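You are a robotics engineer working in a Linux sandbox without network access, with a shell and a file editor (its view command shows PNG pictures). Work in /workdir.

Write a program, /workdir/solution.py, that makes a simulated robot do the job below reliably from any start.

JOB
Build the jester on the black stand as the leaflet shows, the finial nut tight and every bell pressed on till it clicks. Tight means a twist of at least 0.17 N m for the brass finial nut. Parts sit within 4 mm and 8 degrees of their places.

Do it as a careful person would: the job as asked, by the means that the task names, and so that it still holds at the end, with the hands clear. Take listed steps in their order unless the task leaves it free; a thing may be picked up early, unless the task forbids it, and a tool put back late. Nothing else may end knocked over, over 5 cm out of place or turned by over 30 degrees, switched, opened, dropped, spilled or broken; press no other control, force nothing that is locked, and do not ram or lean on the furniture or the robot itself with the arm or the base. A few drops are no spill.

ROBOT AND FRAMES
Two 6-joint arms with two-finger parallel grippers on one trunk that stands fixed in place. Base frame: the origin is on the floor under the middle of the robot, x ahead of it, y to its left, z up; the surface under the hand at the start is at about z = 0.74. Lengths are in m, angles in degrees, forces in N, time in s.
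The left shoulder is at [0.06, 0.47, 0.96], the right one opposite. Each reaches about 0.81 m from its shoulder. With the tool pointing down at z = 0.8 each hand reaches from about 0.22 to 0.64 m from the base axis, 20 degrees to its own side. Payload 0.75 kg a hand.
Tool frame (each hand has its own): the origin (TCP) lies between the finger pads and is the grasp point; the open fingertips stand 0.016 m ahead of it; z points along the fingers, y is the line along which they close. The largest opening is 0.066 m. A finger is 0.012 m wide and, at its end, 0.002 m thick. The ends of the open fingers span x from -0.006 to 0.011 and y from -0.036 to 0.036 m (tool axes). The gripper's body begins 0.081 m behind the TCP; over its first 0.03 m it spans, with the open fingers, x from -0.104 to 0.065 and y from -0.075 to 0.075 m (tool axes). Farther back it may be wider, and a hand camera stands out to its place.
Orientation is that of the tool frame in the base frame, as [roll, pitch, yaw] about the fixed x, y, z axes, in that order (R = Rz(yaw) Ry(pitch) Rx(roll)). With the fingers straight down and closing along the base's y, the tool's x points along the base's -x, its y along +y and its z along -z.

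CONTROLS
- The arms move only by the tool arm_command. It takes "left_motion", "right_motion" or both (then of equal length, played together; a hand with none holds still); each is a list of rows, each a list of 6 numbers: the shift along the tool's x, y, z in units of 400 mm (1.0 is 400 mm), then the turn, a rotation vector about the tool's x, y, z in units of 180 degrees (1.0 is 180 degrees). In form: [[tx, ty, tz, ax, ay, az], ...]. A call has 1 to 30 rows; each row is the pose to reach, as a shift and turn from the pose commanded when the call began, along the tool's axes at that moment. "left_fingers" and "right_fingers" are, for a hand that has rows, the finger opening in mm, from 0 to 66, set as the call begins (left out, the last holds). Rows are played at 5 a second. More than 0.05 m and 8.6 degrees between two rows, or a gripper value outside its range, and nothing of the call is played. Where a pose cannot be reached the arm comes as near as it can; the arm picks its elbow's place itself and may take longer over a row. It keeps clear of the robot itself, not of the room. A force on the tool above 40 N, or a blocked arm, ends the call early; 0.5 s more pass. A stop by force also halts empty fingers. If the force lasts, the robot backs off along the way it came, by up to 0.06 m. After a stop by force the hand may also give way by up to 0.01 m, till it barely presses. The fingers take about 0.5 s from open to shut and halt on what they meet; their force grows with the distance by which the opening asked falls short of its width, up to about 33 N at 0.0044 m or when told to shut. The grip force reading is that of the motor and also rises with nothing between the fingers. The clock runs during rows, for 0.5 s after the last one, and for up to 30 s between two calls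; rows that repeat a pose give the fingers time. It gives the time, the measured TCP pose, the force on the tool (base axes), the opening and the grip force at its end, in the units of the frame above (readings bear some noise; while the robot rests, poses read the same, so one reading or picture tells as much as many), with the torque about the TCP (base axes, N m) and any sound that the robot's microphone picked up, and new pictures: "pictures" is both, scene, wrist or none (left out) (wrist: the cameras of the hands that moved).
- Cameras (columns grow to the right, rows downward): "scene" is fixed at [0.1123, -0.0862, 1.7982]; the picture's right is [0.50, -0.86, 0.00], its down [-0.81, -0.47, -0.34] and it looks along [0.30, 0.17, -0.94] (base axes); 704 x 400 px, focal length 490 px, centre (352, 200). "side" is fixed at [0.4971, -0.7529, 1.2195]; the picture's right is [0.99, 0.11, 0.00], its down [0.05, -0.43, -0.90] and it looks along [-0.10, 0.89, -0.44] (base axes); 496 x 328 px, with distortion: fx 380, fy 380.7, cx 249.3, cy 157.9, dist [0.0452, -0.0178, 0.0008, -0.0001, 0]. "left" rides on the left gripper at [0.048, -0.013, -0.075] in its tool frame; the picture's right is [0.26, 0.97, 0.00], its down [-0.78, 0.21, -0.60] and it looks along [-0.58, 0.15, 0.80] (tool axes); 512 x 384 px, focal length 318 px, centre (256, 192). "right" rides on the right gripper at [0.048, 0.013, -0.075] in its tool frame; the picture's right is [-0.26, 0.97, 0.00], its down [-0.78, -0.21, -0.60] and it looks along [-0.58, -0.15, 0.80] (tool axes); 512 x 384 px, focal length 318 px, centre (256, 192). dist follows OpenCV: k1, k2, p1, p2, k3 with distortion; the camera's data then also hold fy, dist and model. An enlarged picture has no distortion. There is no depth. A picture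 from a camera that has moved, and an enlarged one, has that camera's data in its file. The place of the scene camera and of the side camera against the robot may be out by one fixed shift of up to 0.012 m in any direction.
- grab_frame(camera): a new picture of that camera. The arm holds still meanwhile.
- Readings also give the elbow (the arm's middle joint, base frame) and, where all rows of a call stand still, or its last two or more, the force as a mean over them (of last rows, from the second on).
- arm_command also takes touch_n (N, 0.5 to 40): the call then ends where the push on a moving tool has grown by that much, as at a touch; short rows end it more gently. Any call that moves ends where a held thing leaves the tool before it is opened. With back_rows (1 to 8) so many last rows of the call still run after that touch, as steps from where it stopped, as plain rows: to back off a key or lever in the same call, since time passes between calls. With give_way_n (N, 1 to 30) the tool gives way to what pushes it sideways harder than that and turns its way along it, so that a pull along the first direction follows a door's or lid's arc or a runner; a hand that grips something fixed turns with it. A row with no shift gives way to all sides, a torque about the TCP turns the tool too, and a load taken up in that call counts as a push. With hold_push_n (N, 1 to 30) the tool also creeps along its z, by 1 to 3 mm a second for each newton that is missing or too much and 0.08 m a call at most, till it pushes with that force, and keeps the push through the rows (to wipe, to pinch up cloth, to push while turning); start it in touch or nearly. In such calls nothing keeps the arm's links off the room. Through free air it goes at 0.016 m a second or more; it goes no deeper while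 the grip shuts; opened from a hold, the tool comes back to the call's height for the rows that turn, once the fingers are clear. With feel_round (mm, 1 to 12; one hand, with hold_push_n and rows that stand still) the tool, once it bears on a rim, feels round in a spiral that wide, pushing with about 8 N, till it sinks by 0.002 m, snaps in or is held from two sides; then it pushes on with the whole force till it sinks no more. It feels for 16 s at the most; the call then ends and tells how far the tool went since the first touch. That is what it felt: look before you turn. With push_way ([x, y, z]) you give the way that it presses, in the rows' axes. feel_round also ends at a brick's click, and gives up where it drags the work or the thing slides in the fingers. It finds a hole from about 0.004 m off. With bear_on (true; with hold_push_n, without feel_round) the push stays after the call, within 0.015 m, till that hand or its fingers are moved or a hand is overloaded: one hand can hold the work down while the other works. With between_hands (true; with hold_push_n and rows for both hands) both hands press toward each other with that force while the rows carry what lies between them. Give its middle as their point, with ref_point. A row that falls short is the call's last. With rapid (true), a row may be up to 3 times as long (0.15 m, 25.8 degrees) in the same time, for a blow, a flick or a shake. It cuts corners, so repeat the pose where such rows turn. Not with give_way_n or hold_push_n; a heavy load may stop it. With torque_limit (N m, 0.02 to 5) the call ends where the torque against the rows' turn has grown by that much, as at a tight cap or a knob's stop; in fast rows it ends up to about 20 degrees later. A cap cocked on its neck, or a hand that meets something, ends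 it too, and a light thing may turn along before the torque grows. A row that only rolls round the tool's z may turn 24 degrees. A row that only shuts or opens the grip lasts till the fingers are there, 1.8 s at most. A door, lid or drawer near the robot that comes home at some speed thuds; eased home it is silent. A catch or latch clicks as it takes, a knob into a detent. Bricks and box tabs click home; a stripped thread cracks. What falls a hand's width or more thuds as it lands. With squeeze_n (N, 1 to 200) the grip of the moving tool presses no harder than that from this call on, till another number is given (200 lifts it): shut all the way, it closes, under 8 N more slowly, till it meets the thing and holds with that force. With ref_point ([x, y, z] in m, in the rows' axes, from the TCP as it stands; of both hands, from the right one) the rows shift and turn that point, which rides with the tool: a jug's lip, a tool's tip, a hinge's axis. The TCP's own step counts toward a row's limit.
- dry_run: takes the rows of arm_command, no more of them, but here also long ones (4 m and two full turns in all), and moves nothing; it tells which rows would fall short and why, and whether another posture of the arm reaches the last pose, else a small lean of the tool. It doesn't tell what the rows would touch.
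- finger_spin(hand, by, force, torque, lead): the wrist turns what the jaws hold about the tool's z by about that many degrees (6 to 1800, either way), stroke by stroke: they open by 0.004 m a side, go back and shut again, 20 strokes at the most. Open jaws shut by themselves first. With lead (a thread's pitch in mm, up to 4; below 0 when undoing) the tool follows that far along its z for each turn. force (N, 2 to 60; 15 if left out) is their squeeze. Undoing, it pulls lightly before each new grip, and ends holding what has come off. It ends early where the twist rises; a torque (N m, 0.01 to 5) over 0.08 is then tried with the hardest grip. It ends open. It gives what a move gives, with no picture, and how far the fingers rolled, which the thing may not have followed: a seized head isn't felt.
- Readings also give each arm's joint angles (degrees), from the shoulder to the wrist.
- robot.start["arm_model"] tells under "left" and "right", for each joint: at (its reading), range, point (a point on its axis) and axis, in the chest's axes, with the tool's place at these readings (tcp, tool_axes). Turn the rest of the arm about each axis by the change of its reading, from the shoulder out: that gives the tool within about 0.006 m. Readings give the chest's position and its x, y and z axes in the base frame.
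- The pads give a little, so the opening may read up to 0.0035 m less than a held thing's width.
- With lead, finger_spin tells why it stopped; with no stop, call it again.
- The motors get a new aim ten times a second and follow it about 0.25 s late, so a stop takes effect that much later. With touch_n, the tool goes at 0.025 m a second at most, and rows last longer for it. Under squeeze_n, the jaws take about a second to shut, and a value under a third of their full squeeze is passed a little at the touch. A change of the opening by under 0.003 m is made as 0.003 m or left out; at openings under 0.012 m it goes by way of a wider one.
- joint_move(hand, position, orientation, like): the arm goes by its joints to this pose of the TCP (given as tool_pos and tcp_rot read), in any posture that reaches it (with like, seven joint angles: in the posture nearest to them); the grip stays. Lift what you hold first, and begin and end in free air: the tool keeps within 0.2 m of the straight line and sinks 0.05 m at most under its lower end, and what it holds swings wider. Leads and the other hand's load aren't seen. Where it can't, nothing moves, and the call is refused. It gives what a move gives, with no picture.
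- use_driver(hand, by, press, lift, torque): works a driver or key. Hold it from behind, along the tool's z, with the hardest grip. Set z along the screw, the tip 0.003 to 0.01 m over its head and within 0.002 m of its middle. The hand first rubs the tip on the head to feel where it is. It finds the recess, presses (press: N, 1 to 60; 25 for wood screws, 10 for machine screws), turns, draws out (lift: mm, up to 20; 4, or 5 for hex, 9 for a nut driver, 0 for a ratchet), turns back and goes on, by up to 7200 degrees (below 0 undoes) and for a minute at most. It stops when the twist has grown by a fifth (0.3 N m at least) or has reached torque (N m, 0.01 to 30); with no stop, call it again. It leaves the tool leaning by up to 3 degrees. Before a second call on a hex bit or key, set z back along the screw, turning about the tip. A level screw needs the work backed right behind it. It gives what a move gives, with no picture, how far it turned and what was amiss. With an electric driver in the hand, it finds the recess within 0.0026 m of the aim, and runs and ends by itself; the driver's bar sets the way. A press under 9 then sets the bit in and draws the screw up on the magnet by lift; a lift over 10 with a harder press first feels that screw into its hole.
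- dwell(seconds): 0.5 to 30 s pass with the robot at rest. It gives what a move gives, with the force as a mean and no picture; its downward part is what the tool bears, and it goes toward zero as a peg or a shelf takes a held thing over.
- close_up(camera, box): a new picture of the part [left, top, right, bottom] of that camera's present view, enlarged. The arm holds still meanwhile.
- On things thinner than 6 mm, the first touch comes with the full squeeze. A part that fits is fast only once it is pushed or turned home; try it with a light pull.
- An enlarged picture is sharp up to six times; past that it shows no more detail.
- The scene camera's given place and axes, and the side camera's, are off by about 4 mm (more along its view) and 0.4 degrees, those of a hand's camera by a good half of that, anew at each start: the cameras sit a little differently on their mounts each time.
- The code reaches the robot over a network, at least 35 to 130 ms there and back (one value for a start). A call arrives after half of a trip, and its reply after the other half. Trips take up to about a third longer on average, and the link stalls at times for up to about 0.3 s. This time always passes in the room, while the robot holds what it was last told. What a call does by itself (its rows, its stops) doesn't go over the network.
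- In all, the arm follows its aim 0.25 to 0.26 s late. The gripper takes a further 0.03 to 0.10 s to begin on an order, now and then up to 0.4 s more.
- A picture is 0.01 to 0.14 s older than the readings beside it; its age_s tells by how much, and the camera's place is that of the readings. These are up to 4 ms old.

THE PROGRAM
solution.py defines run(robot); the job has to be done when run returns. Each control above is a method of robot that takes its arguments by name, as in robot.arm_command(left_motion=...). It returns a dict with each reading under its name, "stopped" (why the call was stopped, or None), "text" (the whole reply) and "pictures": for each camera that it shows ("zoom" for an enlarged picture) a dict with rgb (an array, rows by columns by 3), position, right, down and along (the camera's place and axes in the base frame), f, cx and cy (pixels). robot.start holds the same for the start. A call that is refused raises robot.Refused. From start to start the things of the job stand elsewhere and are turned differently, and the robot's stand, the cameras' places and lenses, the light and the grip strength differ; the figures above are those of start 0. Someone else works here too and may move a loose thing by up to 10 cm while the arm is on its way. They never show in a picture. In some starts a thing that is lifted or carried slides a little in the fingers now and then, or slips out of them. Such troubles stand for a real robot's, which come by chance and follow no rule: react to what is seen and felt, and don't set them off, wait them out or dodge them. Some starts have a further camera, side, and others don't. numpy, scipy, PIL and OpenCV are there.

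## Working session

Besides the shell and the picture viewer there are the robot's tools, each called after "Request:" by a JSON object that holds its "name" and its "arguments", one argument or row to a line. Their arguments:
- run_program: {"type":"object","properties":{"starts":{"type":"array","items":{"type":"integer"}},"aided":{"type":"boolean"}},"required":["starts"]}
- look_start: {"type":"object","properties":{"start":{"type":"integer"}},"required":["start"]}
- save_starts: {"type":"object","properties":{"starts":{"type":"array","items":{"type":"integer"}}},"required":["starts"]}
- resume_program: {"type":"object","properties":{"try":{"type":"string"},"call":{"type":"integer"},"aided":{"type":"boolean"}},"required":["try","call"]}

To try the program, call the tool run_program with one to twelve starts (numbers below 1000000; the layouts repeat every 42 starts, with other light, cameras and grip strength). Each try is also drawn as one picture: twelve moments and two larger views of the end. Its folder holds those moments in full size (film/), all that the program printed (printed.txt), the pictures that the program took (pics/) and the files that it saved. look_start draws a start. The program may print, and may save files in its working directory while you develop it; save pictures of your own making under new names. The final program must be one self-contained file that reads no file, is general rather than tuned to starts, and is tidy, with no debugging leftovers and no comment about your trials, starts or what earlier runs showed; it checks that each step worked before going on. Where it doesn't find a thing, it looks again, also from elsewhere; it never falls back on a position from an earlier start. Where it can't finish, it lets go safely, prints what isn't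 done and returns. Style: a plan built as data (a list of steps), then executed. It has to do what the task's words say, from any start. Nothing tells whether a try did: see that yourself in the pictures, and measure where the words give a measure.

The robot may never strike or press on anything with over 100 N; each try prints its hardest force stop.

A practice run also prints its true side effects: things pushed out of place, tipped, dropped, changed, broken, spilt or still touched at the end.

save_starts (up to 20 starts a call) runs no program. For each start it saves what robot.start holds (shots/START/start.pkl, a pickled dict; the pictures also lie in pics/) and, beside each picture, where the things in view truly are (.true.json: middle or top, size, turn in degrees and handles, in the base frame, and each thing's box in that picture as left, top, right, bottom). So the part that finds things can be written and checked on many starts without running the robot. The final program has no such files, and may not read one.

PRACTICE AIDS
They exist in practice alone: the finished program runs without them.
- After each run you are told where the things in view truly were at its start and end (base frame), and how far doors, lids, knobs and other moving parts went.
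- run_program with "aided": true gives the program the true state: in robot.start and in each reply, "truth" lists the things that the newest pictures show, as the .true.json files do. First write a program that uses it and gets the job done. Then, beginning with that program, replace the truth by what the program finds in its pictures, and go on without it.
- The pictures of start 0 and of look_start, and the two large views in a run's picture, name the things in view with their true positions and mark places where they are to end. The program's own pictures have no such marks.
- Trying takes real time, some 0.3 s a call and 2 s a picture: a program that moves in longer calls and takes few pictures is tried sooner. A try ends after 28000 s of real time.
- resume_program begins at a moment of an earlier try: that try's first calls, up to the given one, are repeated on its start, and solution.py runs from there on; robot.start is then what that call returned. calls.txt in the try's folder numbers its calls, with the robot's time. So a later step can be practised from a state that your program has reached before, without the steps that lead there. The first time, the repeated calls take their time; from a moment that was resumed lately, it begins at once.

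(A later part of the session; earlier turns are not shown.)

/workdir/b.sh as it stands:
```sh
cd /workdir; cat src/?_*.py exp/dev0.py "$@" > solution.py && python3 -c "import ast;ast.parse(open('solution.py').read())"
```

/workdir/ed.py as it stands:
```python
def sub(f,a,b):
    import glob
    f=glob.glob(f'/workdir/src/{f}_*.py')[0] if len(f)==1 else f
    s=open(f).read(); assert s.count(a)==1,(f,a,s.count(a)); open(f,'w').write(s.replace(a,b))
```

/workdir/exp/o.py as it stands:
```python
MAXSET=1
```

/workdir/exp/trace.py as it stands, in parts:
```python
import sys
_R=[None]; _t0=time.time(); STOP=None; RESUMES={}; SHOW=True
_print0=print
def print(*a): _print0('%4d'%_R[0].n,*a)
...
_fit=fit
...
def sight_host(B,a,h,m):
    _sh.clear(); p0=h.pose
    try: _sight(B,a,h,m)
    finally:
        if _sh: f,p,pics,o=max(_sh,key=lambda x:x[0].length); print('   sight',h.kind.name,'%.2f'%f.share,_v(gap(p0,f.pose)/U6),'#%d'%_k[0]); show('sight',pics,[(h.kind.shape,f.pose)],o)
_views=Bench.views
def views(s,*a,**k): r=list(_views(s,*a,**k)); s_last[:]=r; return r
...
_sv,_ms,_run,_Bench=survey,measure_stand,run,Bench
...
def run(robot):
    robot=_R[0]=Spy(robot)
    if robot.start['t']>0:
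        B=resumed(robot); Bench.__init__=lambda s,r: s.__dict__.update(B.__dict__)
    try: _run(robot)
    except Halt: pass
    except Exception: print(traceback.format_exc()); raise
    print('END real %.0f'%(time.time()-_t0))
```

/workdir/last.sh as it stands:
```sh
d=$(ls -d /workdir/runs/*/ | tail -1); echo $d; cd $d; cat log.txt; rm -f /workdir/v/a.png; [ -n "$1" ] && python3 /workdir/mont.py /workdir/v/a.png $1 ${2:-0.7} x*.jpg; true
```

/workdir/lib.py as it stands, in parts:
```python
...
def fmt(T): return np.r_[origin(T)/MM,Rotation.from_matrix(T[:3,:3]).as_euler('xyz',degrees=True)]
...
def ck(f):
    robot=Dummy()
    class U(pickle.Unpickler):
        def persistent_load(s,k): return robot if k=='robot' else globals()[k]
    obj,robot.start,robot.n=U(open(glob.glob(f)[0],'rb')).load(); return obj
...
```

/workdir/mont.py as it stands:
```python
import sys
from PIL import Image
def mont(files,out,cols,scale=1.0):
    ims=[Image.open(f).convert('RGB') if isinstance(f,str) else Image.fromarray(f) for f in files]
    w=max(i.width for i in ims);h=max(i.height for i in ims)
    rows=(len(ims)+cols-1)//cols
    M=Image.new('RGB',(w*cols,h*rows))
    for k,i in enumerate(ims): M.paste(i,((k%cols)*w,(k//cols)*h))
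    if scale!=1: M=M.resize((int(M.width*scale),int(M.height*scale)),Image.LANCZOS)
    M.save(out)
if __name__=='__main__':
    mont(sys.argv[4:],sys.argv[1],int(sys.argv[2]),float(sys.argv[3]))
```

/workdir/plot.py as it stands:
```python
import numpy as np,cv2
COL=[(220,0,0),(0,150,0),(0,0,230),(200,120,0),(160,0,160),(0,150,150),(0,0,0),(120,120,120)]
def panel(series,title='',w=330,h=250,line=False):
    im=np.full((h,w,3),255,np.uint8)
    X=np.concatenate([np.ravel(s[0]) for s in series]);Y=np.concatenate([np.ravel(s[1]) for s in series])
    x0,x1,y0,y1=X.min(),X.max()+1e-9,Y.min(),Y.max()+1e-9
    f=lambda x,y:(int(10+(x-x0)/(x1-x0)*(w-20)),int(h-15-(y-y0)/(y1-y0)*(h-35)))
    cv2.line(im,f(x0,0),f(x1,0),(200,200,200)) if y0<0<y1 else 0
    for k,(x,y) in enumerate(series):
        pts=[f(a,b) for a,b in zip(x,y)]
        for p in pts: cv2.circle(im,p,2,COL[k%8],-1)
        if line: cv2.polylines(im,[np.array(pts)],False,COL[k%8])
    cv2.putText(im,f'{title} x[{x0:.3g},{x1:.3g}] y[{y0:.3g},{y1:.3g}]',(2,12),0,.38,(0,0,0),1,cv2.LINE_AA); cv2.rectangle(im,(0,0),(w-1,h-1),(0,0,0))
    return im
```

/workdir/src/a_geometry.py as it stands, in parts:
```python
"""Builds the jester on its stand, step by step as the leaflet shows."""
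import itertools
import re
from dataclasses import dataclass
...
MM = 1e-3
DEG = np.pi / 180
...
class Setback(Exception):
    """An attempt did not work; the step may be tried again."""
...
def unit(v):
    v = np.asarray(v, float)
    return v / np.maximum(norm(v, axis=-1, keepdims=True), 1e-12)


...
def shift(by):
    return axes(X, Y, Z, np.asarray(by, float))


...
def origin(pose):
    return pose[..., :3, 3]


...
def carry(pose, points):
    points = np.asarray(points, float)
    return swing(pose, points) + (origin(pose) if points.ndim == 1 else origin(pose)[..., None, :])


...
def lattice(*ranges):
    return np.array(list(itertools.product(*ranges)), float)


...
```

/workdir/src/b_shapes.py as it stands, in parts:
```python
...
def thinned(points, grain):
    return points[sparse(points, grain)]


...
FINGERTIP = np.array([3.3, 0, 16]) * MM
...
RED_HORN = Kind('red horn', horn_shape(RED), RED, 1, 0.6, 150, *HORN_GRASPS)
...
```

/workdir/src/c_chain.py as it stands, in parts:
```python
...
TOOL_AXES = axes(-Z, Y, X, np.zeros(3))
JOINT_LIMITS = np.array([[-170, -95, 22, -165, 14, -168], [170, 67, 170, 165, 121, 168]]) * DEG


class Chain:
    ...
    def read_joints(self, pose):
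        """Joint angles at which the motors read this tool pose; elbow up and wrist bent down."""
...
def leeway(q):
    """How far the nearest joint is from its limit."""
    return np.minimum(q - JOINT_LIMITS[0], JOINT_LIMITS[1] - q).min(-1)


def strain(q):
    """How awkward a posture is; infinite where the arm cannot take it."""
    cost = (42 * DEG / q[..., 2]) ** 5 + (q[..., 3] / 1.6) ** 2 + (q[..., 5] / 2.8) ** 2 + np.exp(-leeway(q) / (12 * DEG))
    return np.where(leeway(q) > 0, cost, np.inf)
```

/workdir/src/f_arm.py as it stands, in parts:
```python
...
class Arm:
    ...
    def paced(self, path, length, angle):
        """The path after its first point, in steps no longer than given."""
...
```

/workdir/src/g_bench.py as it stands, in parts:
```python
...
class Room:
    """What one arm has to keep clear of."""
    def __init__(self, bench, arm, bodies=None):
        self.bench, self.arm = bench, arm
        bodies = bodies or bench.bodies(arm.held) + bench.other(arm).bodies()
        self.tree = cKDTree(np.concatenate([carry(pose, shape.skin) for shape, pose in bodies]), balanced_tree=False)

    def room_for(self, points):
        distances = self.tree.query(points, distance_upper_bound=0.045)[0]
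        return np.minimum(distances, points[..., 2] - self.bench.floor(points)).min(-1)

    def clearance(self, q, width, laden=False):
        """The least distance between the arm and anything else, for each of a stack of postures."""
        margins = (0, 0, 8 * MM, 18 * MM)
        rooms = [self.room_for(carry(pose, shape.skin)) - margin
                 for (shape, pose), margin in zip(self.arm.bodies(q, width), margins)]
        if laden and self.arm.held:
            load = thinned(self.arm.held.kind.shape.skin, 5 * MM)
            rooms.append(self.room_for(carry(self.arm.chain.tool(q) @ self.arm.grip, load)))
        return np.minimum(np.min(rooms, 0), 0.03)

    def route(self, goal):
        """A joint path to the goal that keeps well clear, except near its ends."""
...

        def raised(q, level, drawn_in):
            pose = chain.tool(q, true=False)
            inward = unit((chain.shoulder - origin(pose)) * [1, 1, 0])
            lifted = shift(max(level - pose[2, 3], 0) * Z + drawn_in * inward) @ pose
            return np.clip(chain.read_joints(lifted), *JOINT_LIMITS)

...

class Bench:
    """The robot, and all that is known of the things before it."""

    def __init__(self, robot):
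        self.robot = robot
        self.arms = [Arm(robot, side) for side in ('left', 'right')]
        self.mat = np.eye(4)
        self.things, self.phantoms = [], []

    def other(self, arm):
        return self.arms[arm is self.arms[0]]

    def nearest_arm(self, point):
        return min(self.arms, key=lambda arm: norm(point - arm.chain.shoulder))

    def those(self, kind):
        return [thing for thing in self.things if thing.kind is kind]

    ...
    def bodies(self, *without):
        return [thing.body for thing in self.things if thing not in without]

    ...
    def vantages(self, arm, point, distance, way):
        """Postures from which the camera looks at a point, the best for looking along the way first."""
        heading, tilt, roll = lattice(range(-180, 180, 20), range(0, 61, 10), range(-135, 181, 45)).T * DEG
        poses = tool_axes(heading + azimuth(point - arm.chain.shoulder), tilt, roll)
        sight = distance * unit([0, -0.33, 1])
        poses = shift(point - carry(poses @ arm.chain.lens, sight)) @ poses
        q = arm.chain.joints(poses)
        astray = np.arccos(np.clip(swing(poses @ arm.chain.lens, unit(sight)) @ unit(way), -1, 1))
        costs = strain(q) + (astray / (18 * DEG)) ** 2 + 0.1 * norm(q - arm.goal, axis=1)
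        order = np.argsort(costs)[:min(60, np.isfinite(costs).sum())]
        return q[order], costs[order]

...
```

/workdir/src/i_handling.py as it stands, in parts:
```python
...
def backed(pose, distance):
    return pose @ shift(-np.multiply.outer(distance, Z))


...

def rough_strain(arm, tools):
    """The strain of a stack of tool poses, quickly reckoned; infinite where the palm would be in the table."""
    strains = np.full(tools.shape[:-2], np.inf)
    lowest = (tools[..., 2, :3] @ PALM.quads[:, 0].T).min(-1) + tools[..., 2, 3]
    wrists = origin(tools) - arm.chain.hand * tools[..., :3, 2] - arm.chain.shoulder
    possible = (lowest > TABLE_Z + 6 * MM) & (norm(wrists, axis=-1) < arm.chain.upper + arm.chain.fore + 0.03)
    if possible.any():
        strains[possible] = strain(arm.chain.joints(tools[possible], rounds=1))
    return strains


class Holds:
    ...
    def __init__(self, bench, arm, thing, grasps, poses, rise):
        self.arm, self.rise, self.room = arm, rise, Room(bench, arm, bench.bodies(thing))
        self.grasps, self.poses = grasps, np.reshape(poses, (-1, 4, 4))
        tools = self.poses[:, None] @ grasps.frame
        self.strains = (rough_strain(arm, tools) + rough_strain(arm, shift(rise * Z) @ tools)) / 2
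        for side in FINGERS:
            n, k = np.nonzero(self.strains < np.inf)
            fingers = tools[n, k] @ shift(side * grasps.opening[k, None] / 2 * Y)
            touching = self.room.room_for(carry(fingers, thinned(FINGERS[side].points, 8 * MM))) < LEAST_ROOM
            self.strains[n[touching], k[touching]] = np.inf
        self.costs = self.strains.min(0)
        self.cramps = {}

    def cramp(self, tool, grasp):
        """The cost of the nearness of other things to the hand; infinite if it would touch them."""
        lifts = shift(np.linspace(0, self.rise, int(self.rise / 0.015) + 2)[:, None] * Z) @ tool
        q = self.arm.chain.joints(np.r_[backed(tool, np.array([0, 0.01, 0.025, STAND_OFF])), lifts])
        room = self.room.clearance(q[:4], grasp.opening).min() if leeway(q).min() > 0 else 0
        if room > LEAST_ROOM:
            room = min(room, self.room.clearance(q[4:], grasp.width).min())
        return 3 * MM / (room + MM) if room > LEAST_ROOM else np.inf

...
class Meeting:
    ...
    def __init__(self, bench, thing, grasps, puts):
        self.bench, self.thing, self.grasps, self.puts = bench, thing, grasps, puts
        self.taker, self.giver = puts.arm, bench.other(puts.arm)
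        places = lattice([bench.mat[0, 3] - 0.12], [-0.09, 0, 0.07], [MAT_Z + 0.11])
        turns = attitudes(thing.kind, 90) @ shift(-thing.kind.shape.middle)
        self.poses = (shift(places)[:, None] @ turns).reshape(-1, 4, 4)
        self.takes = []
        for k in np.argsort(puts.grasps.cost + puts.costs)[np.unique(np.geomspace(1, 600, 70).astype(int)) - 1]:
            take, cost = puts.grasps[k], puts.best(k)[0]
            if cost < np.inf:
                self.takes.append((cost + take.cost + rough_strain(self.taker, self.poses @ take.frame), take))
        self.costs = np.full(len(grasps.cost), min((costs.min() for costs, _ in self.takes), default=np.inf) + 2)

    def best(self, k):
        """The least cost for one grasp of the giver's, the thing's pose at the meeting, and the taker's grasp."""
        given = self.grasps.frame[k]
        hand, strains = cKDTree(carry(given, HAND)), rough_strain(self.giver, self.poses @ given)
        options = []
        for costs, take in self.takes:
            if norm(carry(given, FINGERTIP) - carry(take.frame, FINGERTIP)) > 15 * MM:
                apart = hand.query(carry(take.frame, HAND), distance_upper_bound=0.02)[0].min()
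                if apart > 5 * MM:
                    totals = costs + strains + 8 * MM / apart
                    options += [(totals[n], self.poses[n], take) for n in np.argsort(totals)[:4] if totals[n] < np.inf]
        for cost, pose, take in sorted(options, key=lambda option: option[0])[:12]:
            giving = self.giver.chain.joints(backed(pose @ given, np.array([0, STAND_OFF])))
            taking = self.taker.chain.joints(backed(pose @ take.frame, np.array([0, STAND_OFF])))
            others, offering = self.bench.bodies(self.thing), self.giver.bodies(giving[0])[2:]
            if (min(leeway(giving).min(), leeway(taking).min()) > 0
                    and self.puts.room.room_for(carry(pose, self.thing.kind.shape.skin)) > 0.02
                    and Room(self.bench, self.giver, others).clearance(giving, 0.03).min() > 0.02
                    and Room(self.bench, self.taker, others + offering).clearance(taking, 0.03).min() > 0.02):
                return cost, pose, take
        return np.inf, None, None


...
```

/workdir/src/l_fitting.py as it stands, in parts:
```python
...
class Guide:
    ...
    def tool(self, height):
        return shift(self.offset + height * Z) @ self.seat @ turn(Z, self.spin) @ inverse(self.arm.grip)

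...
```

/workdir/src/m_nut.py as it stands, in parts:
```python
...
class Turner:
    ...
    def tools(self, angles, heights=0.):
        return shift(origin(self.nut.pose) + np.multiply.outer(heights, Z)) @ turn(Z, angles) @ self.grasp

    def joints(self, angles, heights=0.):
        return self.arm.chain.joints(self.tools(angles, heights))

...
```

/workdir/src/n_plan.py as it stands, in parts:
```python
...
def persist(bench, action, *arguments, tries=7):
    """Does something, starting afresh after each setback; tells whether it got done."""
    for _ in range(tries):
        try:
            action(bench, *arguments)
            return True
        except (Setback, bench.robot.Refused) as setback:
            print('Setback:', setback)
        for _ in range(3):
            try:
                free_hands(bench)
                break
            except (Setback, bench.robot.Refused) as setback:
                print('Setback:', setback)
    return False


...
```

```bash
cd /workdir && sh last.sh | cut -c1-170 | grep -v Done; grep -A1 "^107[7-9]\|^108[0-7]" runs/028_start7/arms.txt
```

```text
/workdir/runs/028_start7/
   0 RESUME /workdir/runs/027_start7/ck_1065.pkl 0.0
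1065 FIT green horn t 2048 real 78
1073    inspect green horn 0.54 [576.4 -160.8 756.0] moved 4.5 tilt 90 #0
1073   take right green horn cost 2.3 w 8/15 lean 20 tilt 1 [-0.2 1.7 -10.4]
1078    close_on green horn 0.49 [0.3 0.1 -0.0 0.0 -0.2 -0.1] #1
1084    shut w 7.2 [-0.1 -0.0 0.1]
1087    grip 0.34 [0.2 0.2 -0.4 3.4 0.7 -1.2] w 7.2 #2
1087   set_down
1102    inspect green horn 0.62 [335.5 -124.6 756.0] moved 2.1 tilt 90 #3
1113    follow_host crown 0.21 [-0.1 -0.7 -0.3 -0.2 -0.2 0.1] #4
1113    sight crown 0.49 [-0.2 -0.2 0.7 -0.2 -0.2 0.1] #5
1113   take right green horn cost 0.5 w 16/26 lean 8 tilt 2 [5.3 -0.6 23.4]
1120    close_on green horn 0.65 [-0.4 0.0 0.1 -0.0 -0.1 0.1] #6
1126    shut w 16.6 [-0.0 0.0 -1.0]
1129    grip 0.67 [0.0 0.5 -0.2 0.8 0.6 1.0] w 16.6 #7
1129   hand_over
1132    grip 0.63 [0.4 0.1 -0.6 0.5 0.9 0.3] w 16.6 #8
1132   take left green horn cost 0.7 w 13/21 lean 40 tilt 37 [28.0 -0.1 41.4]
1138    close_on green horn 0.64 [-0.4 1.2 0.7 1.5 -0.9 -0.6] #9
1146    shut w 11.9 [1.1 -0.0 -0.5]
1149    grip 0.59 [-0.4 -0.3 0.8 4.5 -0.9 -0.7] w 11.9 #10
1155    grip 0.57 [0.5 -0.1 -0.6 -0.4 0.2 0.2] w 11.9 #11
1156    check_host crown 0.00 [0.0 0.0 0.0 -0.0 -0.0 0.0] #12
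1165    sink [0.1 0.4 21.0] -> [0.6 0.3 2.1] True F [1.8 -1.6 5.1] lean 22
1166    sink [0.6 0.3 2.1] -> [0.2 0.5 2.0] True F [2.6 -1.4 2.0] lean 22
1167     press 6 [0.5 0.8 1.8] F [-2.4 3.2 7.5]
1168     press 12 [1.0 1.7 0.7] F [4.0 -3.5 16.0]
1180    follow_host crown 0.22 [0.3 -0.3 -0.8 -0.1 0.1 0.3] #13
1180    is_seated green horn 0.47 [-0.5 0.4 1.2 -1.2 1.3 -0.8] #14
1181 CHECKPOINT 1181 green horn
1181 FIT green horn t 2276 real 286
1192    inspect green horn 0.60 [578.6 -36.9 755.7] moved 1.7 tilt 90 #15
1202    follow_host crown 0.29 [0.6 -0.0 -0.1 -0.4 -0.5 -0.3] #16
1202    sight crown 0.57 [0.4 -0.3 0.3 -0.4 -0.5 -0.3] #17
1202   take right green horn cost 0.8 w 17/27 lean 32 tilt 1 [2.0 0.2 16.6]
1209    close_on green horn 0.27 [0.1 0.5 0.1 0.2 -0.1 0.2] #18
1217    shut w 16.9 [0.4 0.0 -0.3]
1220    grip 0.30 [-0.5 0.1 -0.4 -2.3 1.4 -1.7] w 16.9 #19
1220   hand_over
1223    grip 0.40 [0.5 -0.1 0.3 -0.2 2.1 1.4] w 16.9 #20
1223   take left green horn cost 0.6 w 13/22 lean 32 tilt 27 [21.8 0.1 38.2]
1229    close_on green horn 0.54 [1.2 0.3 0.5 -1.1 -2.8 -0.9] #21
1236    shut w 13.0 [0.1 -0.0 -0.3]
1239    grip 0.36 [-0.3 -0.4 1.5 -0.1 0.8 -0.4] w 13.0 #22
1244    grip 0.30 [-0.2 -0.0 0.2 0.0 0.3 0.2] w 13.0 #23
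1245    check_host crown 0.00 [0.0 0.0 0.0 -0.0 -0.0 0.0] #24
1251    sink [-0.3 0.2 21.6] -> [-1.2 -0.8 0.1] True F [0.2 -1.2 4.7] lean 35
1252    sink [-1.2 -0.8 0.1] -> [-1.6 -0.5 -0.2] True F [-2.3 2.2 -1.9] lean 35
1253     press 6 [-1.7 -1.4 -0.5] F [3.5 -2.0 13.3]
1254     press 12 [-2.2 -0.8 -0.6] F [7.3 -6.2 18.4]
1266    follow_host crown 0.24 [-0.2 0.2 -0.1 -0.0 0.5 -0.6] #25
1266    is_seated green horn 0.37 [-0.1 -0.1 0.3 1.5 -2.1 1.3] #26
1267 CHECKPOINT 1267 green horn
1267 FIT red horn t 2446 real 453
1267    inspect red horn 0.44 [594.4 30.6 753.0] moved 0.0 tilt 80 #27
1267 Setback: the left arm has no free way
1267 CHECKPOINT 1267 setback
1267   free_hands
1271 FIT red horn t 2451 real 459
1271    inspect red horn 0.44 [594.4 30.6 753.0] moved 0.0 tilt 80 #28
1271 Setback: the left arm has no free way
1271 CHECKPOINT 1271 setback
1271 END real 463
1079 r q [33.24 50.69 61.79 0.48 46.52 -10.67] tip [583.8 -130.3 786.9] F [-8.4 -5.6 1.5] w 15.1
      glide goal-q [-0.01 0.29 -0.01 0.28 0.14 0.28] tipgoal [582.3 -130.4 783.7]
1080 r q [33.27 52.55 60.09 0.55 46.38 -10.60] tip [587.0 -127.5 777.3] F [-10.9 -7.9 2.3] w 15.1
      settle goal-q [-0.00 0.10 0.33 0.20 -0.02 0.23] tipgoal [585.0 -128.2 774.3]
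1081 r q [33.29 52.47 60.59 0.57 46.00 -10.13] tip [585.9 -128.0 775.7] F [-10.8 -8.4 1.3] w 15.1
      settle goal-q [-0.02 0.19 -0.17 0.19 0.35 -0.24] tipgoal [585.0 -128.2 774.3]
1082 r q [33.24 52.76 60.01 0.79 46.82 -10.44] tip [585.3 -128.1 775.0] F [-10.1 -7.6 2.8] w 15.1
      settle goal-q [0.03 -0.11 0.41 -0.03 -0.46 0.07] tipgoal [585.0 -128.2 774.3]
1083 r q [33.27 56.02 57.60 0.91 45.67 -10.59] tip [590.5 -124.1 755.5] F [-10.7 -6.9 2.4] w 15.1
      glide goal-q [0.07 0.11 -0.27 -0.16 0.29 0.28] tipgoal [590.3 -123.8 755.5]
1084 r q [33.29 55.94 57.77 0.88 45.48 -10.45] tip [590.4 -124.0 755.6] F [2.8 2.2 -0.2] w 7.2
      fingers goal-q [-0.02 0.08 -0.17 0.03 0.19 -0.14] tipgoal [590.5 -124.1 755.5]
1085 r q [33.33 53.43 57.25 0.65 49.20 -10.27] tip [588.7 -124.9 781.6] F [2.4 1.1 -4.0] w 7.2
      glide goal-q [-0.05 -0.33 0.02 0.09 -0.28 -0.08] tipgoal [590.5 -124.1 785.5]
1086 r q [33.33 53.46 57.18 0.65 49.23 -10.26] tip [588.8 -124.8 781.6] F [1.5 0.3 -1.1] w 7.2
      fingers goal-q [-0.00 -0.03 0.07 0.00 -0.03 -0.00] tipgoal [588.7 -124.9 781.6]
```

```bash
cd /workdir && cat > p4.py <<'EOF'
from lib import *
B=ck('/workdir/runs/028_start7/ck_1267.pkl'); a=B.arms[0]
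print(a.q/DEG, fmt(a.pose), a.width)
R=Room(B,a); print(R.clearance(a.q,a.width), [R.room_for(carry(p,s.skin)) for s,p in a.bodies()])
print(B.arms[1].q/DEG)
for lv in np.arange(0,.2,.02):
    q=a.chain.joints(shift(lv*Z)@a.pose); print(lv, q/DEG, [round(R.room_for(carry(p,s.skin))*1000) for s,p in a.bodies(q)])
EOF
python3 p4.py
```

```text
[-64.07  23.74  72.04  29.63  80.49 -35.92] [ 359.63   67.85 1007.53  157.52   20.49  143.38] 0.0659
0.03 [np.float64(0.2535094568551609), np.float64(0.2296023205406913), np.float64(0.29529302363513865), np.float64(0.3286874267683586)]
[-34.91 -20.3  104.83  -0.06  85.07  -0.2 ]
0.0 [-64.07  23.74  72.04  29.63  80.49 -35.92] [254, 230, 295, 329]
0.02 [-64.07  23.44  68.68  29.31  83.66 -34.07] [274, 250, 315, 340]
0.04 [-64.07  23.43  64.87  29.09  86.98 -32.18] [294, 270, 335, 346]
0.06 [-64.06  23.75  60.54  28.98  90.49 -30.21] [314, 290, 355, 344]
0.08 [-64.06  24.46  55.55  28.99  94.22 -28.12] [334, 310, 375, 342]
0.1 [-64.06  25.68  49.66  29.16  98.29 -25.82] [354, 330, 395, 337]
0.12 [-64.05  27.64  42.39  29.56 102.9  -23.17] [374, 350, 415, 330]
0.14 [-64.05  31.03  32.39  30.37 108.62 -19.74] [394, 370, 435, 318]
0.16 [-64.04  40.    11.23  32.97 118.98 -12.79] [412, 388, 454, 284]
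0.18 [-64.04  38.56  11.23  33.38 120.18 -11.9 ] [424, 400, 469, 290]
```

```bash
cd /workdir && cat > p4.py <<'EOF'
from lib import *
B=ck('/workdir/runs/028_start7/ck_1267.pkl'); a=B.arms[0]
R=Room(B,a)
def travel(arm,goal,o=None):
    print(arm.side,goal/DEG,fmt(arm.chain.tool(goal)))
    for lv in np.arange(0,.2,.02):
        q=a.chain.joints(shift(lv*Z)@a.chain.tool(goal)); print(lv, q/DEG, [round(R.room_for(carry(p,s.skin))*1000) for s,p in a.bodies(q)])
    for lv in np.arange(0,.2,.02):
        q=a.chain.joints(backed(a.chain.tool(goal),lv)); print(lv, q/DEG, [round(R.room_for(carry(p,s.skin))*1000) for s,p in a.bodies(q)])
    t=time.time(); R.clearance(np.linspace(a.q,goal,100),.066); print(time.time()-t)
    raise SystemExit
B.travel=travel
t=[t for t in B.those(RED_HORN) if not t.host][0]
B.views(a,t)
EOF
python3 p4.py
```

```text
left [-23.09  53.22  63.09 -58.91  50.32 -88.23] [583.69 107.47 830.16 180.   -50.   -79.43]
0.0 [-23.09  53.22  63.09 -58.91  50.32 -88.23] [30, 79, 23, 192]
0.02 [-23.09  51.19  62.95 -57.31  51.48 -90.67] [29, 99, 10, 212]
0.04 [-23.09  49.32  62.48 -55.69  52.77 -93.2 ] [17, 119, 3, 231]
0.06 [-23.09  47.63  61.7  -54.09  54.2  -95.78] [12, 139, 2, 250]
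0.08 [-23.1   46.11  60.57 -52.5   55.79 -98.42] [11, 159, 7, 269]
0.1 [ -23.1    44.8    59.09  -50.95   57.53 -101.1 ] [13, 179, 19, 287]
0.12 [ -23.1    43.7    57.22  -49.45   59.44 -103.82] [19, 199, 33, 305]
0.14 [ -23.1    42.84   54.93  -48.01   61.52 -106.59] [31, 219, 209, 324]
0.16 [ -23.1    42.25   52.17  -46.63   63.81 -109.4 ] [230, 239, 229, 342]
0.18 [ -23.1    41.99   48.82  -45.32   66.32 -112.3 ] [250, 259, 249, 360]
0.0 [-23.09  53.22  63.09 -58.91  50.32 -88.23] [30, 79, 23, 192]
0.02 [-21.73  50.15  66.53 -59.14  51.17 -86.97] [34, 92, 23, 205]
0.04 [-20.32  47.26  69.53 -59.14  52.19 -85.99] [29, 105, 24, 218]
0.06 [-18.87  44.52  72.16 -58.95  53.36 -85.25] [28, 117, 34, 231]
0.08 [-17.38  41.91  74.44 -58.61  54.67 -84.72] [32, 127, 120, 244]
0.1 [-15.85  39.43  76.41 -58.15  56.11 -84.36] [42, 134, 133, 256]
0.12 [-14.27  37.08  78.06 -57.6   57.68 -84.14] [147, 147, 146, 269]
0.14 [-12.66  34.85  79.43 -56.97  59.38 -84.05] [160, 160, 159, 282]
0.16 [-11.    32.74  80.52 -56.3   61.21 -84.06] [173, 173, 171, 294]
0.18 [ -9.31  30.76  81.34 -55.6   63.15 -84.15] [186, 186, 184, 307]
0.68410325050354
```

```bash
cd /workdir && python3 - <<'EOF'
from ed import sub
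s=open('src/g_bench.py').read()
a=s.index('        def raised(q, level, drawn_in):'); b=s.index('class Bench:')
s=s[:a]+'''        def moved(q, level=0., drawn_in=0., back=0.):
            pose = chain.tool(q, true=False) @ shift(-back * Z)
            inward = unit((chain.shoulder - origin(pose)) * [1, 1, 0])
            lifted = shift(max(level - pose[2, 3], 0) * Z + drawn_in * inward) @ pose
            return np.clip(chain.read_joints(lifted), *JOINT_LIMITS)

        @functools.lru_cache(None)
        def is_free(a, b):
            steps = arm.paced(np.array([a, b]), 0.015, 5 * DEG)
            for some in (steps[::-5], steps):
                travelled = abs((some[:, None] - ends) * [0.5, 0.5, 0.35, 0.15, 0.2, 0.03]).max(-1)
                if (self.clearance(some, width, True) < np.minimum(0.022, (end_rooms + 0.25 * travelled).min(1))).any():
                    return False
            return True

        for backs in sorted(itertools.product((0, 0.06, 0.13), repeat=2), key=sum):
            leaving, arriving = ([q] + [moved(q, back=back)] * (back > 0) for q, back in zip(ends, backs))
            for drawn_in, level in itertools.product((0, 0.08, 0.2), (0.83, 0.88, 0.94, 1, 1.06, 1.14)):
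                up, first, last, down = (moved(leaving[-1], level), moved(leaving[-1], level, drawn_in),
                                         moved(arriving[-1], level, drawn_in), moved(arriving[-1], level))
                for middle in ([], [first], [last], [first, last], [up, first, last, down]):
                    path = leaving + middle + arriving[::-1]
                    if all(is_free(tuple(a), tuple(b)) for a, b in zip(path, path[1:])):
                        return path[1:]
        raise Setback('the %s arm has no free way' % arm.side)


'''+s[b:]
open('src/g_bench.py','w').write(s)
sub('a','import itertools\n','import functools\nimport itertools\n')
sub('g','''        self.things, self.phantoms = [], []
''','''        self.things, self.phantoms = [], []
        self.setbacks, self.dice = 0, np.random.default_rng(0)

    def whims(self, count):
        """Random costs that grow with the setbacks of the present job, so that a new try is made in a new way."""
        return 1.2 * self.setbacks * self.dice.random(count)
''')
sub('g','''0.1 * norm(q - arm.goal, axis=1)
''','''0.1 * norm(q - arm.goal, axis=1) + self.whims(len(q))
''')
sub('i','''        self.strains = (rough_strain(arm, tools) + rough_strain(arm, shift(rise * Z) @ tools)) / 2
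''','''        self.grace = GRACE * (thing is arm.held)
        self.strains = sum(rough_strain(arm, at, self.grace) / 2 for at in (tools, shift(rise * Z) @ tools))
        self.strains += bench.whims(len(grasps.cost))
''')
sub('i','def rough_strain(arm, tools):','def rough_strain(arm, tools, grace=0.):')
sub('i','strain(arm.chain.joints(tools[possible], rounds=1))','strain(arm.chain.joints(tools[possible], rounds=1), grace)')
sub('i','if leeway(q).min() > 0 else 0','if leeway(q).min() > -self.grace else 0')
sub('c','''def strain(q):
    """How awkward a posture is; infinite where the arm cannot take it."""''','''def strain(q, grace=0.):
    """How awkward a posture is; infinite where it lies beyond the limits by more than the grace."""''')
sub('c','np.where(leeway(q) > 0, cost, np.inf)','np.where(leeway(q) > -grace, cost, np.inf)')
sub('c','''165, 121, 168]]) * DEG
''','''165, 121, 168]]) * DEG
GRACE = 3 * DEG
''')
sub('i','''        places = lattice([bench.mat[0, 3] - 0.12]''','''        self.grace, self.margin = (GRACE, 3 * MM) if self.giver.held else (0, 6 * MM)
        places = lattice([bench.mat[0, 3] - 0.12]''')
sub('i','rough_strain(self.giver, self.poses @ given)','rough_strain(self.giver, self.poses @ given, self.grace)')
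sub('i','carry(take.frame, FINGERTIP)) > 15 * MM:','carry(take.frame, FINGERTIP)) > 9 * MM + self.margin:')
sub('i','if apart > 5 * MM:','if apart > self.margin:')
sub('i','leeway(taking).min()) > 0\n','leeway(taking).min()) > -self.grace\n')
s=open('src/i_handling.py').read()
a=s.index('            if (min(leeway(giving)'); b=s.index('                return cost, pose, take')
s=s[:a]+s[a:b].replace('> 0.02','> 4 * self.margin')+s[b:]
open('src/i_handling.py','w').write(s)
sub('n','''    for _ in range(tries):
        try:
            action''','''    for bench.setbacks in range(tries):
        try:
            action''')
sub('exp/trace.py',"Bench.__init__=lambda s,r: s.__dict__.update(B.__dict__)","Bench.__init__=lambda s,r: s.__dict__.update({'setbacks':0,'dice':np.random.default_rng(0),**B.__dict__})")
EOF
sed -i 's/ck_{robot.n:04d}.pkl.,.wb/ck_{robot.n:04d}{"s"*(name=="setback")}.pkl'"'"','"'"'wb/' exp/dev0.py; grep -n "ck_" exp/dev0.py
echo "MAXSET=3" > exp/o.py; sh b.sh exp/trace.py exp/o.py
```

```text
35:    with open(f'ck_{robot.n:04d}{"s"*(name=="setback")}.pkl','wb') as f: _P(f).dump((obj,robot.start,robot.n))
40:    for f in sorted(glob.glob('/workdir/runs/*/ck_*.pkl'),key=os.path.getmtime,reverse=True):
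```

Request:
{"name": "resume_program", "arguments": {
  "try": "028_start7",
  "call": 1267,
  "aided": true
}}

```text
start 7: the program crashed; ended at 2446 s after 0 calls; force stops 0; side effects: none; picture: runs/029_start7/film.png
truly, at the start (base frame, m): black jester stand middle [0.456, 0.098, 0.827], turned -46.0 degrees; purple ruff middle [0.506, 0.313, 0.757], turned -46.0 degrees; yellow frill middle [0.426, 0.488, 0.755], turned -81.0 degrees; masked jester head middle [0.359, 0.325, 0.777], turned -46.0 degrees; harlequin crown middle [0.368, 0.234, 0.76], turned -71.0 degrees; red horn middle [0.522, -0.068, 0.796], turned -1.0 degrees; green horn middle [0.576, -0.039, 0.756], turned -52.0 degrees; red horn middle [0.592, 0.028, 0.753], turned 68.0 degrees; green horn middle [0.573, -0.163, 0.756], turned -48.0 degrees; brass finial nut middle [0.332, 0.491, 0.762], turned 100.0 degrees; silver bell middle [0.496, -0.357, 0.749], turned 91.0 degrees; gold bell middle [0.416, -0.217, 0.759], turned -69.0 degrees; silver bell middle [0.308, -0.072, 0.76], turned 3.0 degrees; gold bell middle [0.337, -0.023, 0.759], turned -89.0 degrees; silver bell middle [0.298, -0.153, 0.76], turned 83.0 degrees; gold bell middle [0.313, 0.063, 0.759], turned 103.0 degrees
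truly, at the end (base frame, m): black jester stand middle [0.45, 0.102, 0.827], turned -49.0 degrees; purple ruff middle [0.45, 0.102, 0.795], turned -138.0 degrees; yellow frill middle [0.45, 0.102, 0.809], turned 131.0 degrees; masked jester head middle [0.45, 0.102, 0.844], turned -49.0 degrees; harlequin crown middle [0.45, 0.102, 0.883], turned -140.0 degrees; red horn middle [0.477, 0.071, 0.917], turned -49.0 degrees; green horn middle [0.419, 0.075, 0.917], turned -140.0 degrees; red horn middle [0.592, 0.029, 0.752], turned 67.0 degrees; green horn middle [0.481, 0.128, 0.917], turned 40.0 degrees; brass finial nut middle [0.45, 0.102, 0.907], turned 47.0 degrees; silver bell middle [0.393, 0.105, 0.802], turned 148.0 degrees; gold bell middle [0.416, -0.217, 0.759], turned -69.0 degrees; silver bell middle [0.453, 0.159, 0.802], turned 29.0 degrees; gold bell middle [0.337, -0.023, 0.759], turned -89.0 degrees; silver bell middle [0.507, 0.099, 0.802], turned 69.0 degrees; gold bell middle [0.313, 0.063, 0.759], turned 103.0 degrees
~~~~~^^^^^^^^^^^^^^^^^^^^^^^^^^^^^^^^
  File "solution.py", line 1234, in view
    self.travel(arm, min(options, key=lambda option: option[0])[1], FULLY_OPEN)
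    ~~~~~~~~~~~^^^^^^^^^^^^^^^^^^^^^^^^^^^^^^^^^^^^^^^^^^^^^^^^^^^^^^^^^^^^^^^^
  File "solution.py", line 1151, in travel
    arm.follow(Room(self, arm).route(goal), 0.03 if arm.held else 0.04)
               ~~~~~~~~~~~~~~~~~~~~~^^^^^^
  File "solution.py", line 1100, in route
    raise Setback('the %s arm has no free way' % arm.side)
<run_path>.Setback: the left arm has no free way

During handling of the above exception, another exception occurred:

Traceback (most recent call last):
  File "solution.py", line 2365, in run
    try: _run(robot)
         ~~~~^^^^^^^
  File "solution.py", line 2199, in run
    while to_do and carry_out(bench, to_do[0]):
                    ~~~~~~~~~^^^^^^^^^^^^^^^^^
  File "solution.py", line 2193, in carry_out
    return all(persist(bench, step.action, *job) for job in jobs)
  File "solution.py", line 2193, in <genexpr>
    return all(persist(bench, step.action, *job) for job in jobs)
               ~~~~~~~^^^^^^^^^^^^^^^^^^^^^^^^^^
  File "solution.py", line 2175, in persist
    action(bench, *arguments)
    ~~~~~~^^^^^^^^^^^^^^^^^^^
  File "solution.py", line 2323, in fit_one
    print('FIT',place.kind.name,'t %.0f real %.0f'%(B.arms[0].reply['t'],time.time()-_t0)); _fo(B,place,host); B.arms[0].fingers(None,1); save(B,B.robot,place.kind.name)
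                                                                                            ~~~^^^^^^^^^^^^^^
  File "solution.py", line 2128, in fit_one
    guide = bring(bench, thing, place, host)
  File "solution.py", line 2113, in bring
    arm = fetch(bench, thing, host.pose @ turns, rise, lambda arm: sight_host(bench, arm, host, mouth))
  File "solution.py", line 1767, in fetch
    inspect(bench, thing)
    ~~~~~~~^^^^^^^^^^^^^^
  File "solution.py", line 2278, in inspect
    f=_fit(*t.body,free(.1*MM,0),s_last[1],B.bodies(t),1); print('   inspect',t.kind.name,'%.2f'%f.share,_v(t.middle/MM),'moved %.1f tilt %.0f'%(norm(m-t.middle)/MM,np.arccos(min(1,t.pose[2,2]))/DEG),'#%d'%_k[0]); show('inspect',s_last[1],[t.body],B.bodies(t))
                                 ~~~~~~^^^
IndexError: list index out of range
```

```bash
cd /workdir && sh last.sh 4 0.5 | cut -c1-170 | grep -v Done
```

```text
/workdir/runs/029_start7/
   0 RESUME /workdir/runs/028_start7/ck_1267.pkl 0.0
1267 FIT red horn t 2446 real 283
1267 Traceback (most recent call last):
  File "solution.py", line 2276, in inspect
    try: _inspect(B,t)
         ~~~~~~~~^^^^^
  File "solution.py", line 1649, in inspect
    _, pictures = bench.views(arm, thing)
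                  ~~~~~~~~~~~^^^^^^^^^^^^
  File "solution.py", line 2271, in views
    def views(s,*a,**k): r=list(_views(s,*a,**k)); s_last[:]=r; return r
                                ~~~~~~^^^^^^^^^^
  File "solution.py", line 1243, in views
    return tuple(zip(*[self.view(arm, thing, way, point, radius) for way in ways]))
                       ~~~~~~~~~^^^^^^^^^^^^^^^^^^^^^^^^^^^^^^^^
  File "solution.py", line 1234, in view
    self.travel(arm, min(options, key=lambda option: option[0])[1], FULLY_OPEN)
    ~~~~~~~~~~~^^^^^^^^^^^^^^^^^^^^^^^^^^^^^^^^^^^^^^^^^^^^^^^^^^^^^^^^^^^^^^^^
  File "solution.py", line 1151, in travel
    arm.follow(Room(self, arm).route(goal), 0.03 if arm.held else 0.04)
               ~~~~~~~~~~~~~~~~~~~~~^^^^^^
  File "solution.py", line 1100, in route
    raise Setback('the %s arm has no free way' % arm.side)
<run_path>.Setback: the left arm has no free way

During handling of the above exception, another exception occurred:

Traceback (most recent call last):
  File "solution.py", line 2365, in run
    try: _run(robot)
         ~~~~^^^^^^^
  File "solution.py", line 2199, in run
    while to_do and carry_out(bench, to_do[0]):
                    ~~~~~~~~~^^^^^^^^^^^^^^^^^
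  File "solution.py", line 2193, in carry_out
    return all(persist(bench, step.action, *job) for job in jobs)
  File "solution.py", line 2193, in <genexpr>
    return all(persist(bench, step.action, *job) for job in jobs)
               ~~~~~~~^^^^^^^^^^^^^^^^^^^^^^^^^^
  File "solution.py", line 2175, in persist
    action(bench, *arguments)
    ~~~~~~^^^^^^^^^^^^^^^^^^^
  File "solution.py", line 2323, in fit_one
    print('FIT',place.kind.name,'t %.0f real %.0f'%(B.arms[0].reply['t'],time.time()-_t0)); _fo(B,place,host); B.arms[0].fingers(None,1); save(B,B.robot,place.kind.name)
                                                                                            ~~~^^^^^^^^^^^^^^
  File "solution.py", line 2128, in fit_one
    guide = bring(bench, thing, place, host)
  File "solution.py", line 2113, in bring
    arm = fetch(bench, thing, host.pose @ turns, rise, lambda arm: sight_host(bench, arm, host, mouth))
  File "solution.py", line 1767, in fetch
    inspect(bench, thing)
    ~~~~~~~^^^^^^^^^^^^^^
  File "solution.py", line 2278, in inspect
    f=_fit(*t.body,free(.1*MM,0),s_last[1],B.bodies(t),1); print('   inspect',t.kind.name,'%.2f'%f.share,_v(t.middle/MM),'moved %.1f tilt %.0f'%(norm(m-t.middle)/MM,np.ar
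                                 ~~~~~~^^^
IndexError: list index out of range
Traceback (most recent call last):
  File "/workdir/mont.py", line 12, in <module>
    mont(sys.argv[4:],sys.argv[1],int(sys.argv[2]),float(sys.argv[3]))
    ~~~~^^^^^^^^^^^^^^^^^^^^^^^^^^^^^^^^^^^^^^^^^^^^^^^^^^^^^^^^^^^^^^
  File "/workdir/mont.py", line 4, in mont
    ims=[Image.open(f).convert('RGB') if isinstance(f,str) else Image.fromarray(f) for f in files]
         ~~~~~~~~~~^^^
FileNotFoundError: [Errno 2] No such file or directory: 'x*.jpg'
```

```bash
cd /workdir && python3 - <<'EOF'
from ed import sub
sub('g','def is_free(a, b):','def is_free(a, b, margin):')
sub('g','np.minimum(0.022, (end_rooms','np.minimum(margin, (end_rooms')
sub('g','for backs in sorted(itertools.product((0, 0.06, 0.13), repeat=2), key=sum):','for backs, margin in itertools.product([(0, 0), (0.1, 0.1), (0, 0.1), (0.1, 0)], (0.022, 0.008)):')
sub('g','is_free(tuple(a), tuple(b))','is_free(tuple(a), tuple(b), margin)')
sub('g','''        margins = (0, 0, 8 * MM, 18 * MM)
        rooms = [self.room_for(carry(pose, shape.skin)) - margin
                 for (shape, pose), margin in zip(self.arm.bodies(q, width), margins)]
        if laden and self.arm.held:
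            load = thinned(self.arm.held.kind.shape.skin, 5 * MM)
            rooms.append(self.room_for(carry(self.arm.chain.tool(q) @ self.arm.grip, load)))
''','''        margins = (0, 0, 8 * MM, 18 * MM)
        rooms = [self.room_for(carry(pose, shape.skin)) - margin
                 for (shape, pose), margin in zip(self.arm.bodies(q, width), margins)]
        if laden and self.arm.held:
            load = thinned(self.arm.held.kind.shape.skin, 5 * MM)
            rooms.append(self.room_for(carry(self.arm.chain.tool(q) @ self.arm.grip, load)))
''')
sub('exp/trace.py',"""    finally:
        f=_fit(*t.body""","""    finally:
      if s_last:
        f=_fit(*t.body""")
EOF
cat > p4.py <<'EOF'
from lib import *
import cProfile,pstats
B=ck('/workdir/runs/028_start7/ck_1267.pkl'); a=B.arms[0]; B.setbacks=0; B.dice=np.random.default_rng(0)
print([len(s.skin) for s,p in a.bodies()])
def travel(arm,goal,o=None):
    t=time.time(); print(np.array(Room(B,a).route(goal))/DEG); print(time.time()-t)
    raise Setback
B.travel=travel
t=[t for t in B.those(RED_HORN) if not t.host][0]
pr=cProfile.Profile(); pr.enable()
try: B.views(a,t)
except Setback as e: print(e)
pr.disable(); pstats.Stats(pr).sort_stats('tottime').print_stats(8)
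EOF
python3 p4.py | cut -c1-150; sed -n 1,115p src/a_geometry.py | grep -A12 "^def carry\|^def swing\|^import\|^from" | head -70
```

```text
[459, 454, 612, 114]
[[-70.04  23.18  56.26  29.92  97.5  -33.2 ]
 [-15.66  33.14  66.63 -50.66  65.69 -99.29]
 [-15.66  40.01  75.37 -57.7   56.5  -84.84]
 [-23.09  53.22  63.09 -58.91  50.32 -88.23]]
9.99495553970337

         369208 function calls (368941 primitive calls) in 10.070 seconds

   Ordered by: internal time
   List reduced from 257 to 8 due to restriction <8>

   ncalls  tottime  percall  cumtime  percall filename:lineno(function)
     1668    9.167    0.005    9.654    0.006 /workdir/src/g_bench.py:13(room_for)
    11738    0.140    0.000    0.140    0.000 {method 'reduce' of 'numpy.ufunc' objects}
     3422    0.077    0.000    0.084    0.000 /workdir/src/a_geometry.py:71(swing)
     3410    0.069    0.000    0.156    0.000 /workdir/src/a_geometry.py:75(carry)
     6193    0.050    0.000    0.050    0.000 {built-in method builtins.abs}
     1668    0.040    0.000    0.313    0.000 /workdir/src/g_bench.py:98(on_mat)
     1668    0.037    0.000    0.432    0.000 /workdir/src/g_bench.py:101(floor)


import functools
import itertools
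import re
from dataclasses import dataclass

import cv2
import numpy as np
from numpy.linalg import norm
from scipy.interpolate import CubicSpline
from scipy.ndimage import gaussian_filter1d
from scipy.spatial import cKDTree
from scipy.spatial.transform import Rotation

MM = 1e-3
DEG = np.pi / 180
X, Y, Z = np.eye(3)
TABLE_Z = 0.740
MAT_Z = 0.749
MAT_HALF = np.array([0.16, 0.40])
FULLY_OPEN = 0.066


class Setback(Exception):
    """An attempt did not work; the step may be tried again."""
--
def swing(pose, vectors):
    return vectors @ np.swapaxes(pose[..., :3, :3], -1, -2)


def carry(pose, points):
    points = np.asarray(points, float)
    return swing(pose, points) + (origin(pose) if points.ndim == 1 else origin(pose)[..., None, :])


def rotvec_of(pose):
    return Rotation.from_matrix(pose[..., :3, :3].reshape(-1, 3, 3)).as_rotvec().reshape(pose.shape[:-2] + (3,))


def gap(start, end):
    """Shift and turn (outer axes, about the frame's own origin) that lead from start to end."""
    return np.concatenate([origin(end) - origin(start), rotvec_of(end @ inverse(start))], -1)
```

```bash
cd /workdir && cat > p5.py <<'EOF'
from lib import *
B=ck('/workdir/runs/028_start7/ck_1267.pkl'); a=B.arms[0]
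P=np.concatenate([carry(pose, shape.skin) for shape, pose in B.bodies()+B.other(a).bodies()]); print(len(P))
q=np.linspace(a.q,np.array([-23.09,53.22,63.09,-58.91,50.32,-88.23])*DEG,50)
Q=np.concatenate([carry(p,s.skin) for s,p in a.bodies(q)],1)
for kw in (dict(balanced_tree=False),dict(balanced_tree=False,compact_nodes=False),dict(balanced_tree=False,compact_nodes=False,leafsize=64),dict(balanced_tree=False,leafsize=64)):
    t=time.time(); T=cKDTree(P,**kw); t1=time.time()-t
    for eps in (0,.05,.15):
        t=time.time(); d=T.query(Q,distance_upper_bound=.045,eps=eps)[0].min(1)
        if eps==0: d0=d
        print(kw,eps,'%.3f %.3f'%(t1,time.time()-t),np.nanmax(d/d0))
EOF
python3 p5.py 2>/dev/null
```

```text
56721
{'balanced_tree': False} 0 0.009 0.345 1.0
{'balanced_tree': False} 0.05 0.009 0.305 1.0
{'balanced_tree': False} 0.15 0.009 0.261 1.0
{'balanced_tree': False, 'compact_nodes': False} 0 0.007 0.085 1.0
{'balanced_tree': False, 'compact_nodes': False} 0.05 0.007 0.066 1.0
{'balanced_tree': False, 'compact_nodes': False} 0.15 0.007 0.049 1.0025253283329332
{'balanced_tree': False, 'compact_nodes': False, 'leafsize': 64} 0 0.007 0.109 1.0
{'balanced_tree': False, 'compact_nodes': False, 'leafsize': 64} 0.05 0.007 0.073 1.0
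{'balanced_tree': False, 'compact_nodes': False, 'leafsize': 64} 0.15 0.007 0.054 1.0012323723257417
{'balanced_tree': False, 'leafsize': 64} 0 0.007 0.244 1.0
{'balanced_tree': False, 'leafsize': 64} 0.05 0.007 0.222 1.0
{'balanced_tree': False, 'leafsize': 64} 0.15 0.007 0.194 1.0
```

```bash
cd /workdir && python3 - <<'EOF'
from ed import sub
sub('g','''        self.tree = cKDTree(np.concatenate([carry(pose, shape.skin) for shape, pose in bodies]), balanced_tree=False)
''','''        skins = np.concatenate([carry(pose, shape.skin) for shape, pose in bodies])
        self.tree = cKDTree(skins, balanced_tree=False, compact_nodes=False)
''')
sub('g','query(points, distance_upper_bound=0.045)','query(points, eps=0.15, distance_upper_bound=0.045)')
sub('exp/trace.py',"""    try: _run(robot)
""","""    import cProfile,pstats; pr=cProfile.Profile(time.process_time)
    if PROFILE: pr.enable()
    try: _run(robot)
""")
sub('exp/trace.py',"""    print('END real %.0f'%(time.time()-_t0))""","""    print('END real %.0f cpu %.0f'%(time.time()-_t0,time.process_time()))
    if PROFILE: pr.disable(); pr.dump_stats('prof')""")
sub('exp/trace.py',"STOP=None;","STOP=None; PROFILE=False;")
EOF
python3 p4.py | head -6; echo "MAXSET=3; PROFILE=True" > exp/o.py; sh b.sh exp/trace.py exp/o.py
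```

```text
[459, 454, 612, 114]
[[-70.04  23.18  56.26  29.92  97.5  -33.2 ]
 [-15.66  33.14  66.63 -50.66  65.69 -99.29]
 [-15.66  40.01  75.37 -57.7   56.5  -84.84]
 [-23.09  53.22  63.09 -58.91  50.32 -88.23]]
2.0158536434173584
```

Request:
{"name": "resume_program", "arguments": {
  "try": "028_start7",
  "call": 1267,
  "aided": true
}}

```text
start 7: the program ran to its end; ended at 2581 s after 62 calls; force stops 0; side effects: none; picture: runs/030_start7/film.png
truly, at the start (base frame, m): black jester stand middle [0.456, 0.098, 0.827], turned -46.0 degrees; purple ruff middle [0.506, 0.313, 0.757], turned -46.0 degrees; yellow frill middle [0.426, 0.488, 0.755], turned -81.0 degrees; masked jester head middle [0.359, 0.325, 0.777], turned -46.0 degrees; harlequin crown middle [0.368, 0.234, 0.76], turned -71.0 degrees; red horn middle [0.522, -0.068, 0.796], turned -1.0 degrees; green horn middle [0.576, -0.039, 0.756], turned -52.0 degrees; red horn middle [0.592, 0.028, 0.753], turned 68.0 degrees; green horn middle [0.573, -0.163, 0.756], turned -48.0 degrees; brass finial nut middle [0.332, 0.491, 0.762], turned 100.0 degrees; silver bell middle [0.496, -0.357, 0.749], turned 91.0 degrees; gold bell middle [0.416, -0.217, 0.759], turned -69.0 degrees; silver bell middle [0.308, -0.072, 0.76], turned 3.0 degrees; gold bell middle [0.337, -0.023, 0.759], turned -89.0 degrees; silver bell middle [0.298, -0.153, 0.76], turned 83.0 degrees; gold bell middle [0.313, 0.063, 0.759], turned 103.0 degrees
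truly, at the end (base frame, m): black jester stand middle [0.45, 0.102, 0.827], turned -49.0 degrees; purple ruff middle [0.45, 0.102, 0.795], turned -138.0 degrees; yellow frill middle [0.45, 0.102, 0.809], turned 131.0 degrees; masked jester head middle [0.45, 0.102, 0.844], turned -49.0 degrees; harlequin crown middle [0.45, 0.102, 0.883], turned -140.0 degrees; red horn middle [0.477, 0.071, 0.917], turned -49.0 degrees; green horn middle [0.419, 0.075, 0.917], turned -140.0 degrees; red horn middle [0.609, 0.019, 0.755], turned 88.0 degrees; green horn middle [0.481, 0.128, 0.917], turned 40.0 degrees; brass finial nut middle [0.45, 0.102, 0.907], turned 47.0 degrees; silver bell middle [0.393, 0.105, 0.802], turned 148.0 degrees; gold bell middle [0.416, -0.217, 0.759], turned -69.0 degrees; silver bell middle [0.453, 0.159, 0.802], turned 29.0 degrees; gold bell middle [0.337, -0.023, 0.759], turned -89.0 degrees; silver bell middle [0.507, 0.099, 0.802], turned 69.0 degrees; gold bell middle [0.313, 0.063, 0.759], turned 103.0 degrees
```

```bash
cd /workdir && sh last.sh 4 0.5 | cut -c1-170 | grep -v Done
```

```text
/workdir/runs/030_start7/
   0 RESUME /workdir/runs/028_start7/ck_1267.pkl 0.0
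1267 FIT red horn t 2446 real 0
1277    inspect red horn 0.55 [594.9 30.8 752.1] moved 1.1 tilt 78 #0
1277   take right red horn cost 1.0 w 17/22 lean 41 tilt 30 [0.1 0.8 16.6]
1285    close_on red horn 0.56 [-0.4 -0.1 0.4 0.8 0.6 0.1] #1
1290    shut w 16.9 [-0.8 0.0 0.1]
1293    grip 0.61 [0.4 -0.3 -0.3 -3.8 -1.6 1.2] w 16.2 #2
1293   set_down
1293 Setback: there is no way to set the red horn down
1293 CHECKPOINT 1293 setback
1293   free_hands
1297   set_down
1297 Setback: there is no way to set the red horn down
1297 CHECKPOINT 1297 setback
1297   free_hands
1301   set_down
1301 Setback: there is no way to set the red horn down
1301 CHECKPOINT 1301 setback
1301   free_hands
1305   set_down
1305 Setback: there is no way to set the red horn down
1305 FIT red horn t 2529 real 59
1313    inspect red horn 0.62 [595.3 25.6 860.4] moved 0.7 tilt 79 #3
1322    follow_host crown 0.34 [0.8 -0.9 0.1 -0.1 -0.6 0.5] #4
1322    sight crown 0.62 [0.7 -0.9 0.0 -0.1 -0.6 0.5] #5
1322   take right red horn cost 0.4 w 17/25 lean 51 tilt 44 [1.8 0.0 16.4]
1325    >> 1325 heard: thud
1329    close_on red horn 0.03 [-0.1 1.7 0.1 0.0 0.1 0.7] #6
1329 Setback: the red horn has moved
1329 CHECKPOINT 1329 setback
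1329 END real 104 cpu 21
```

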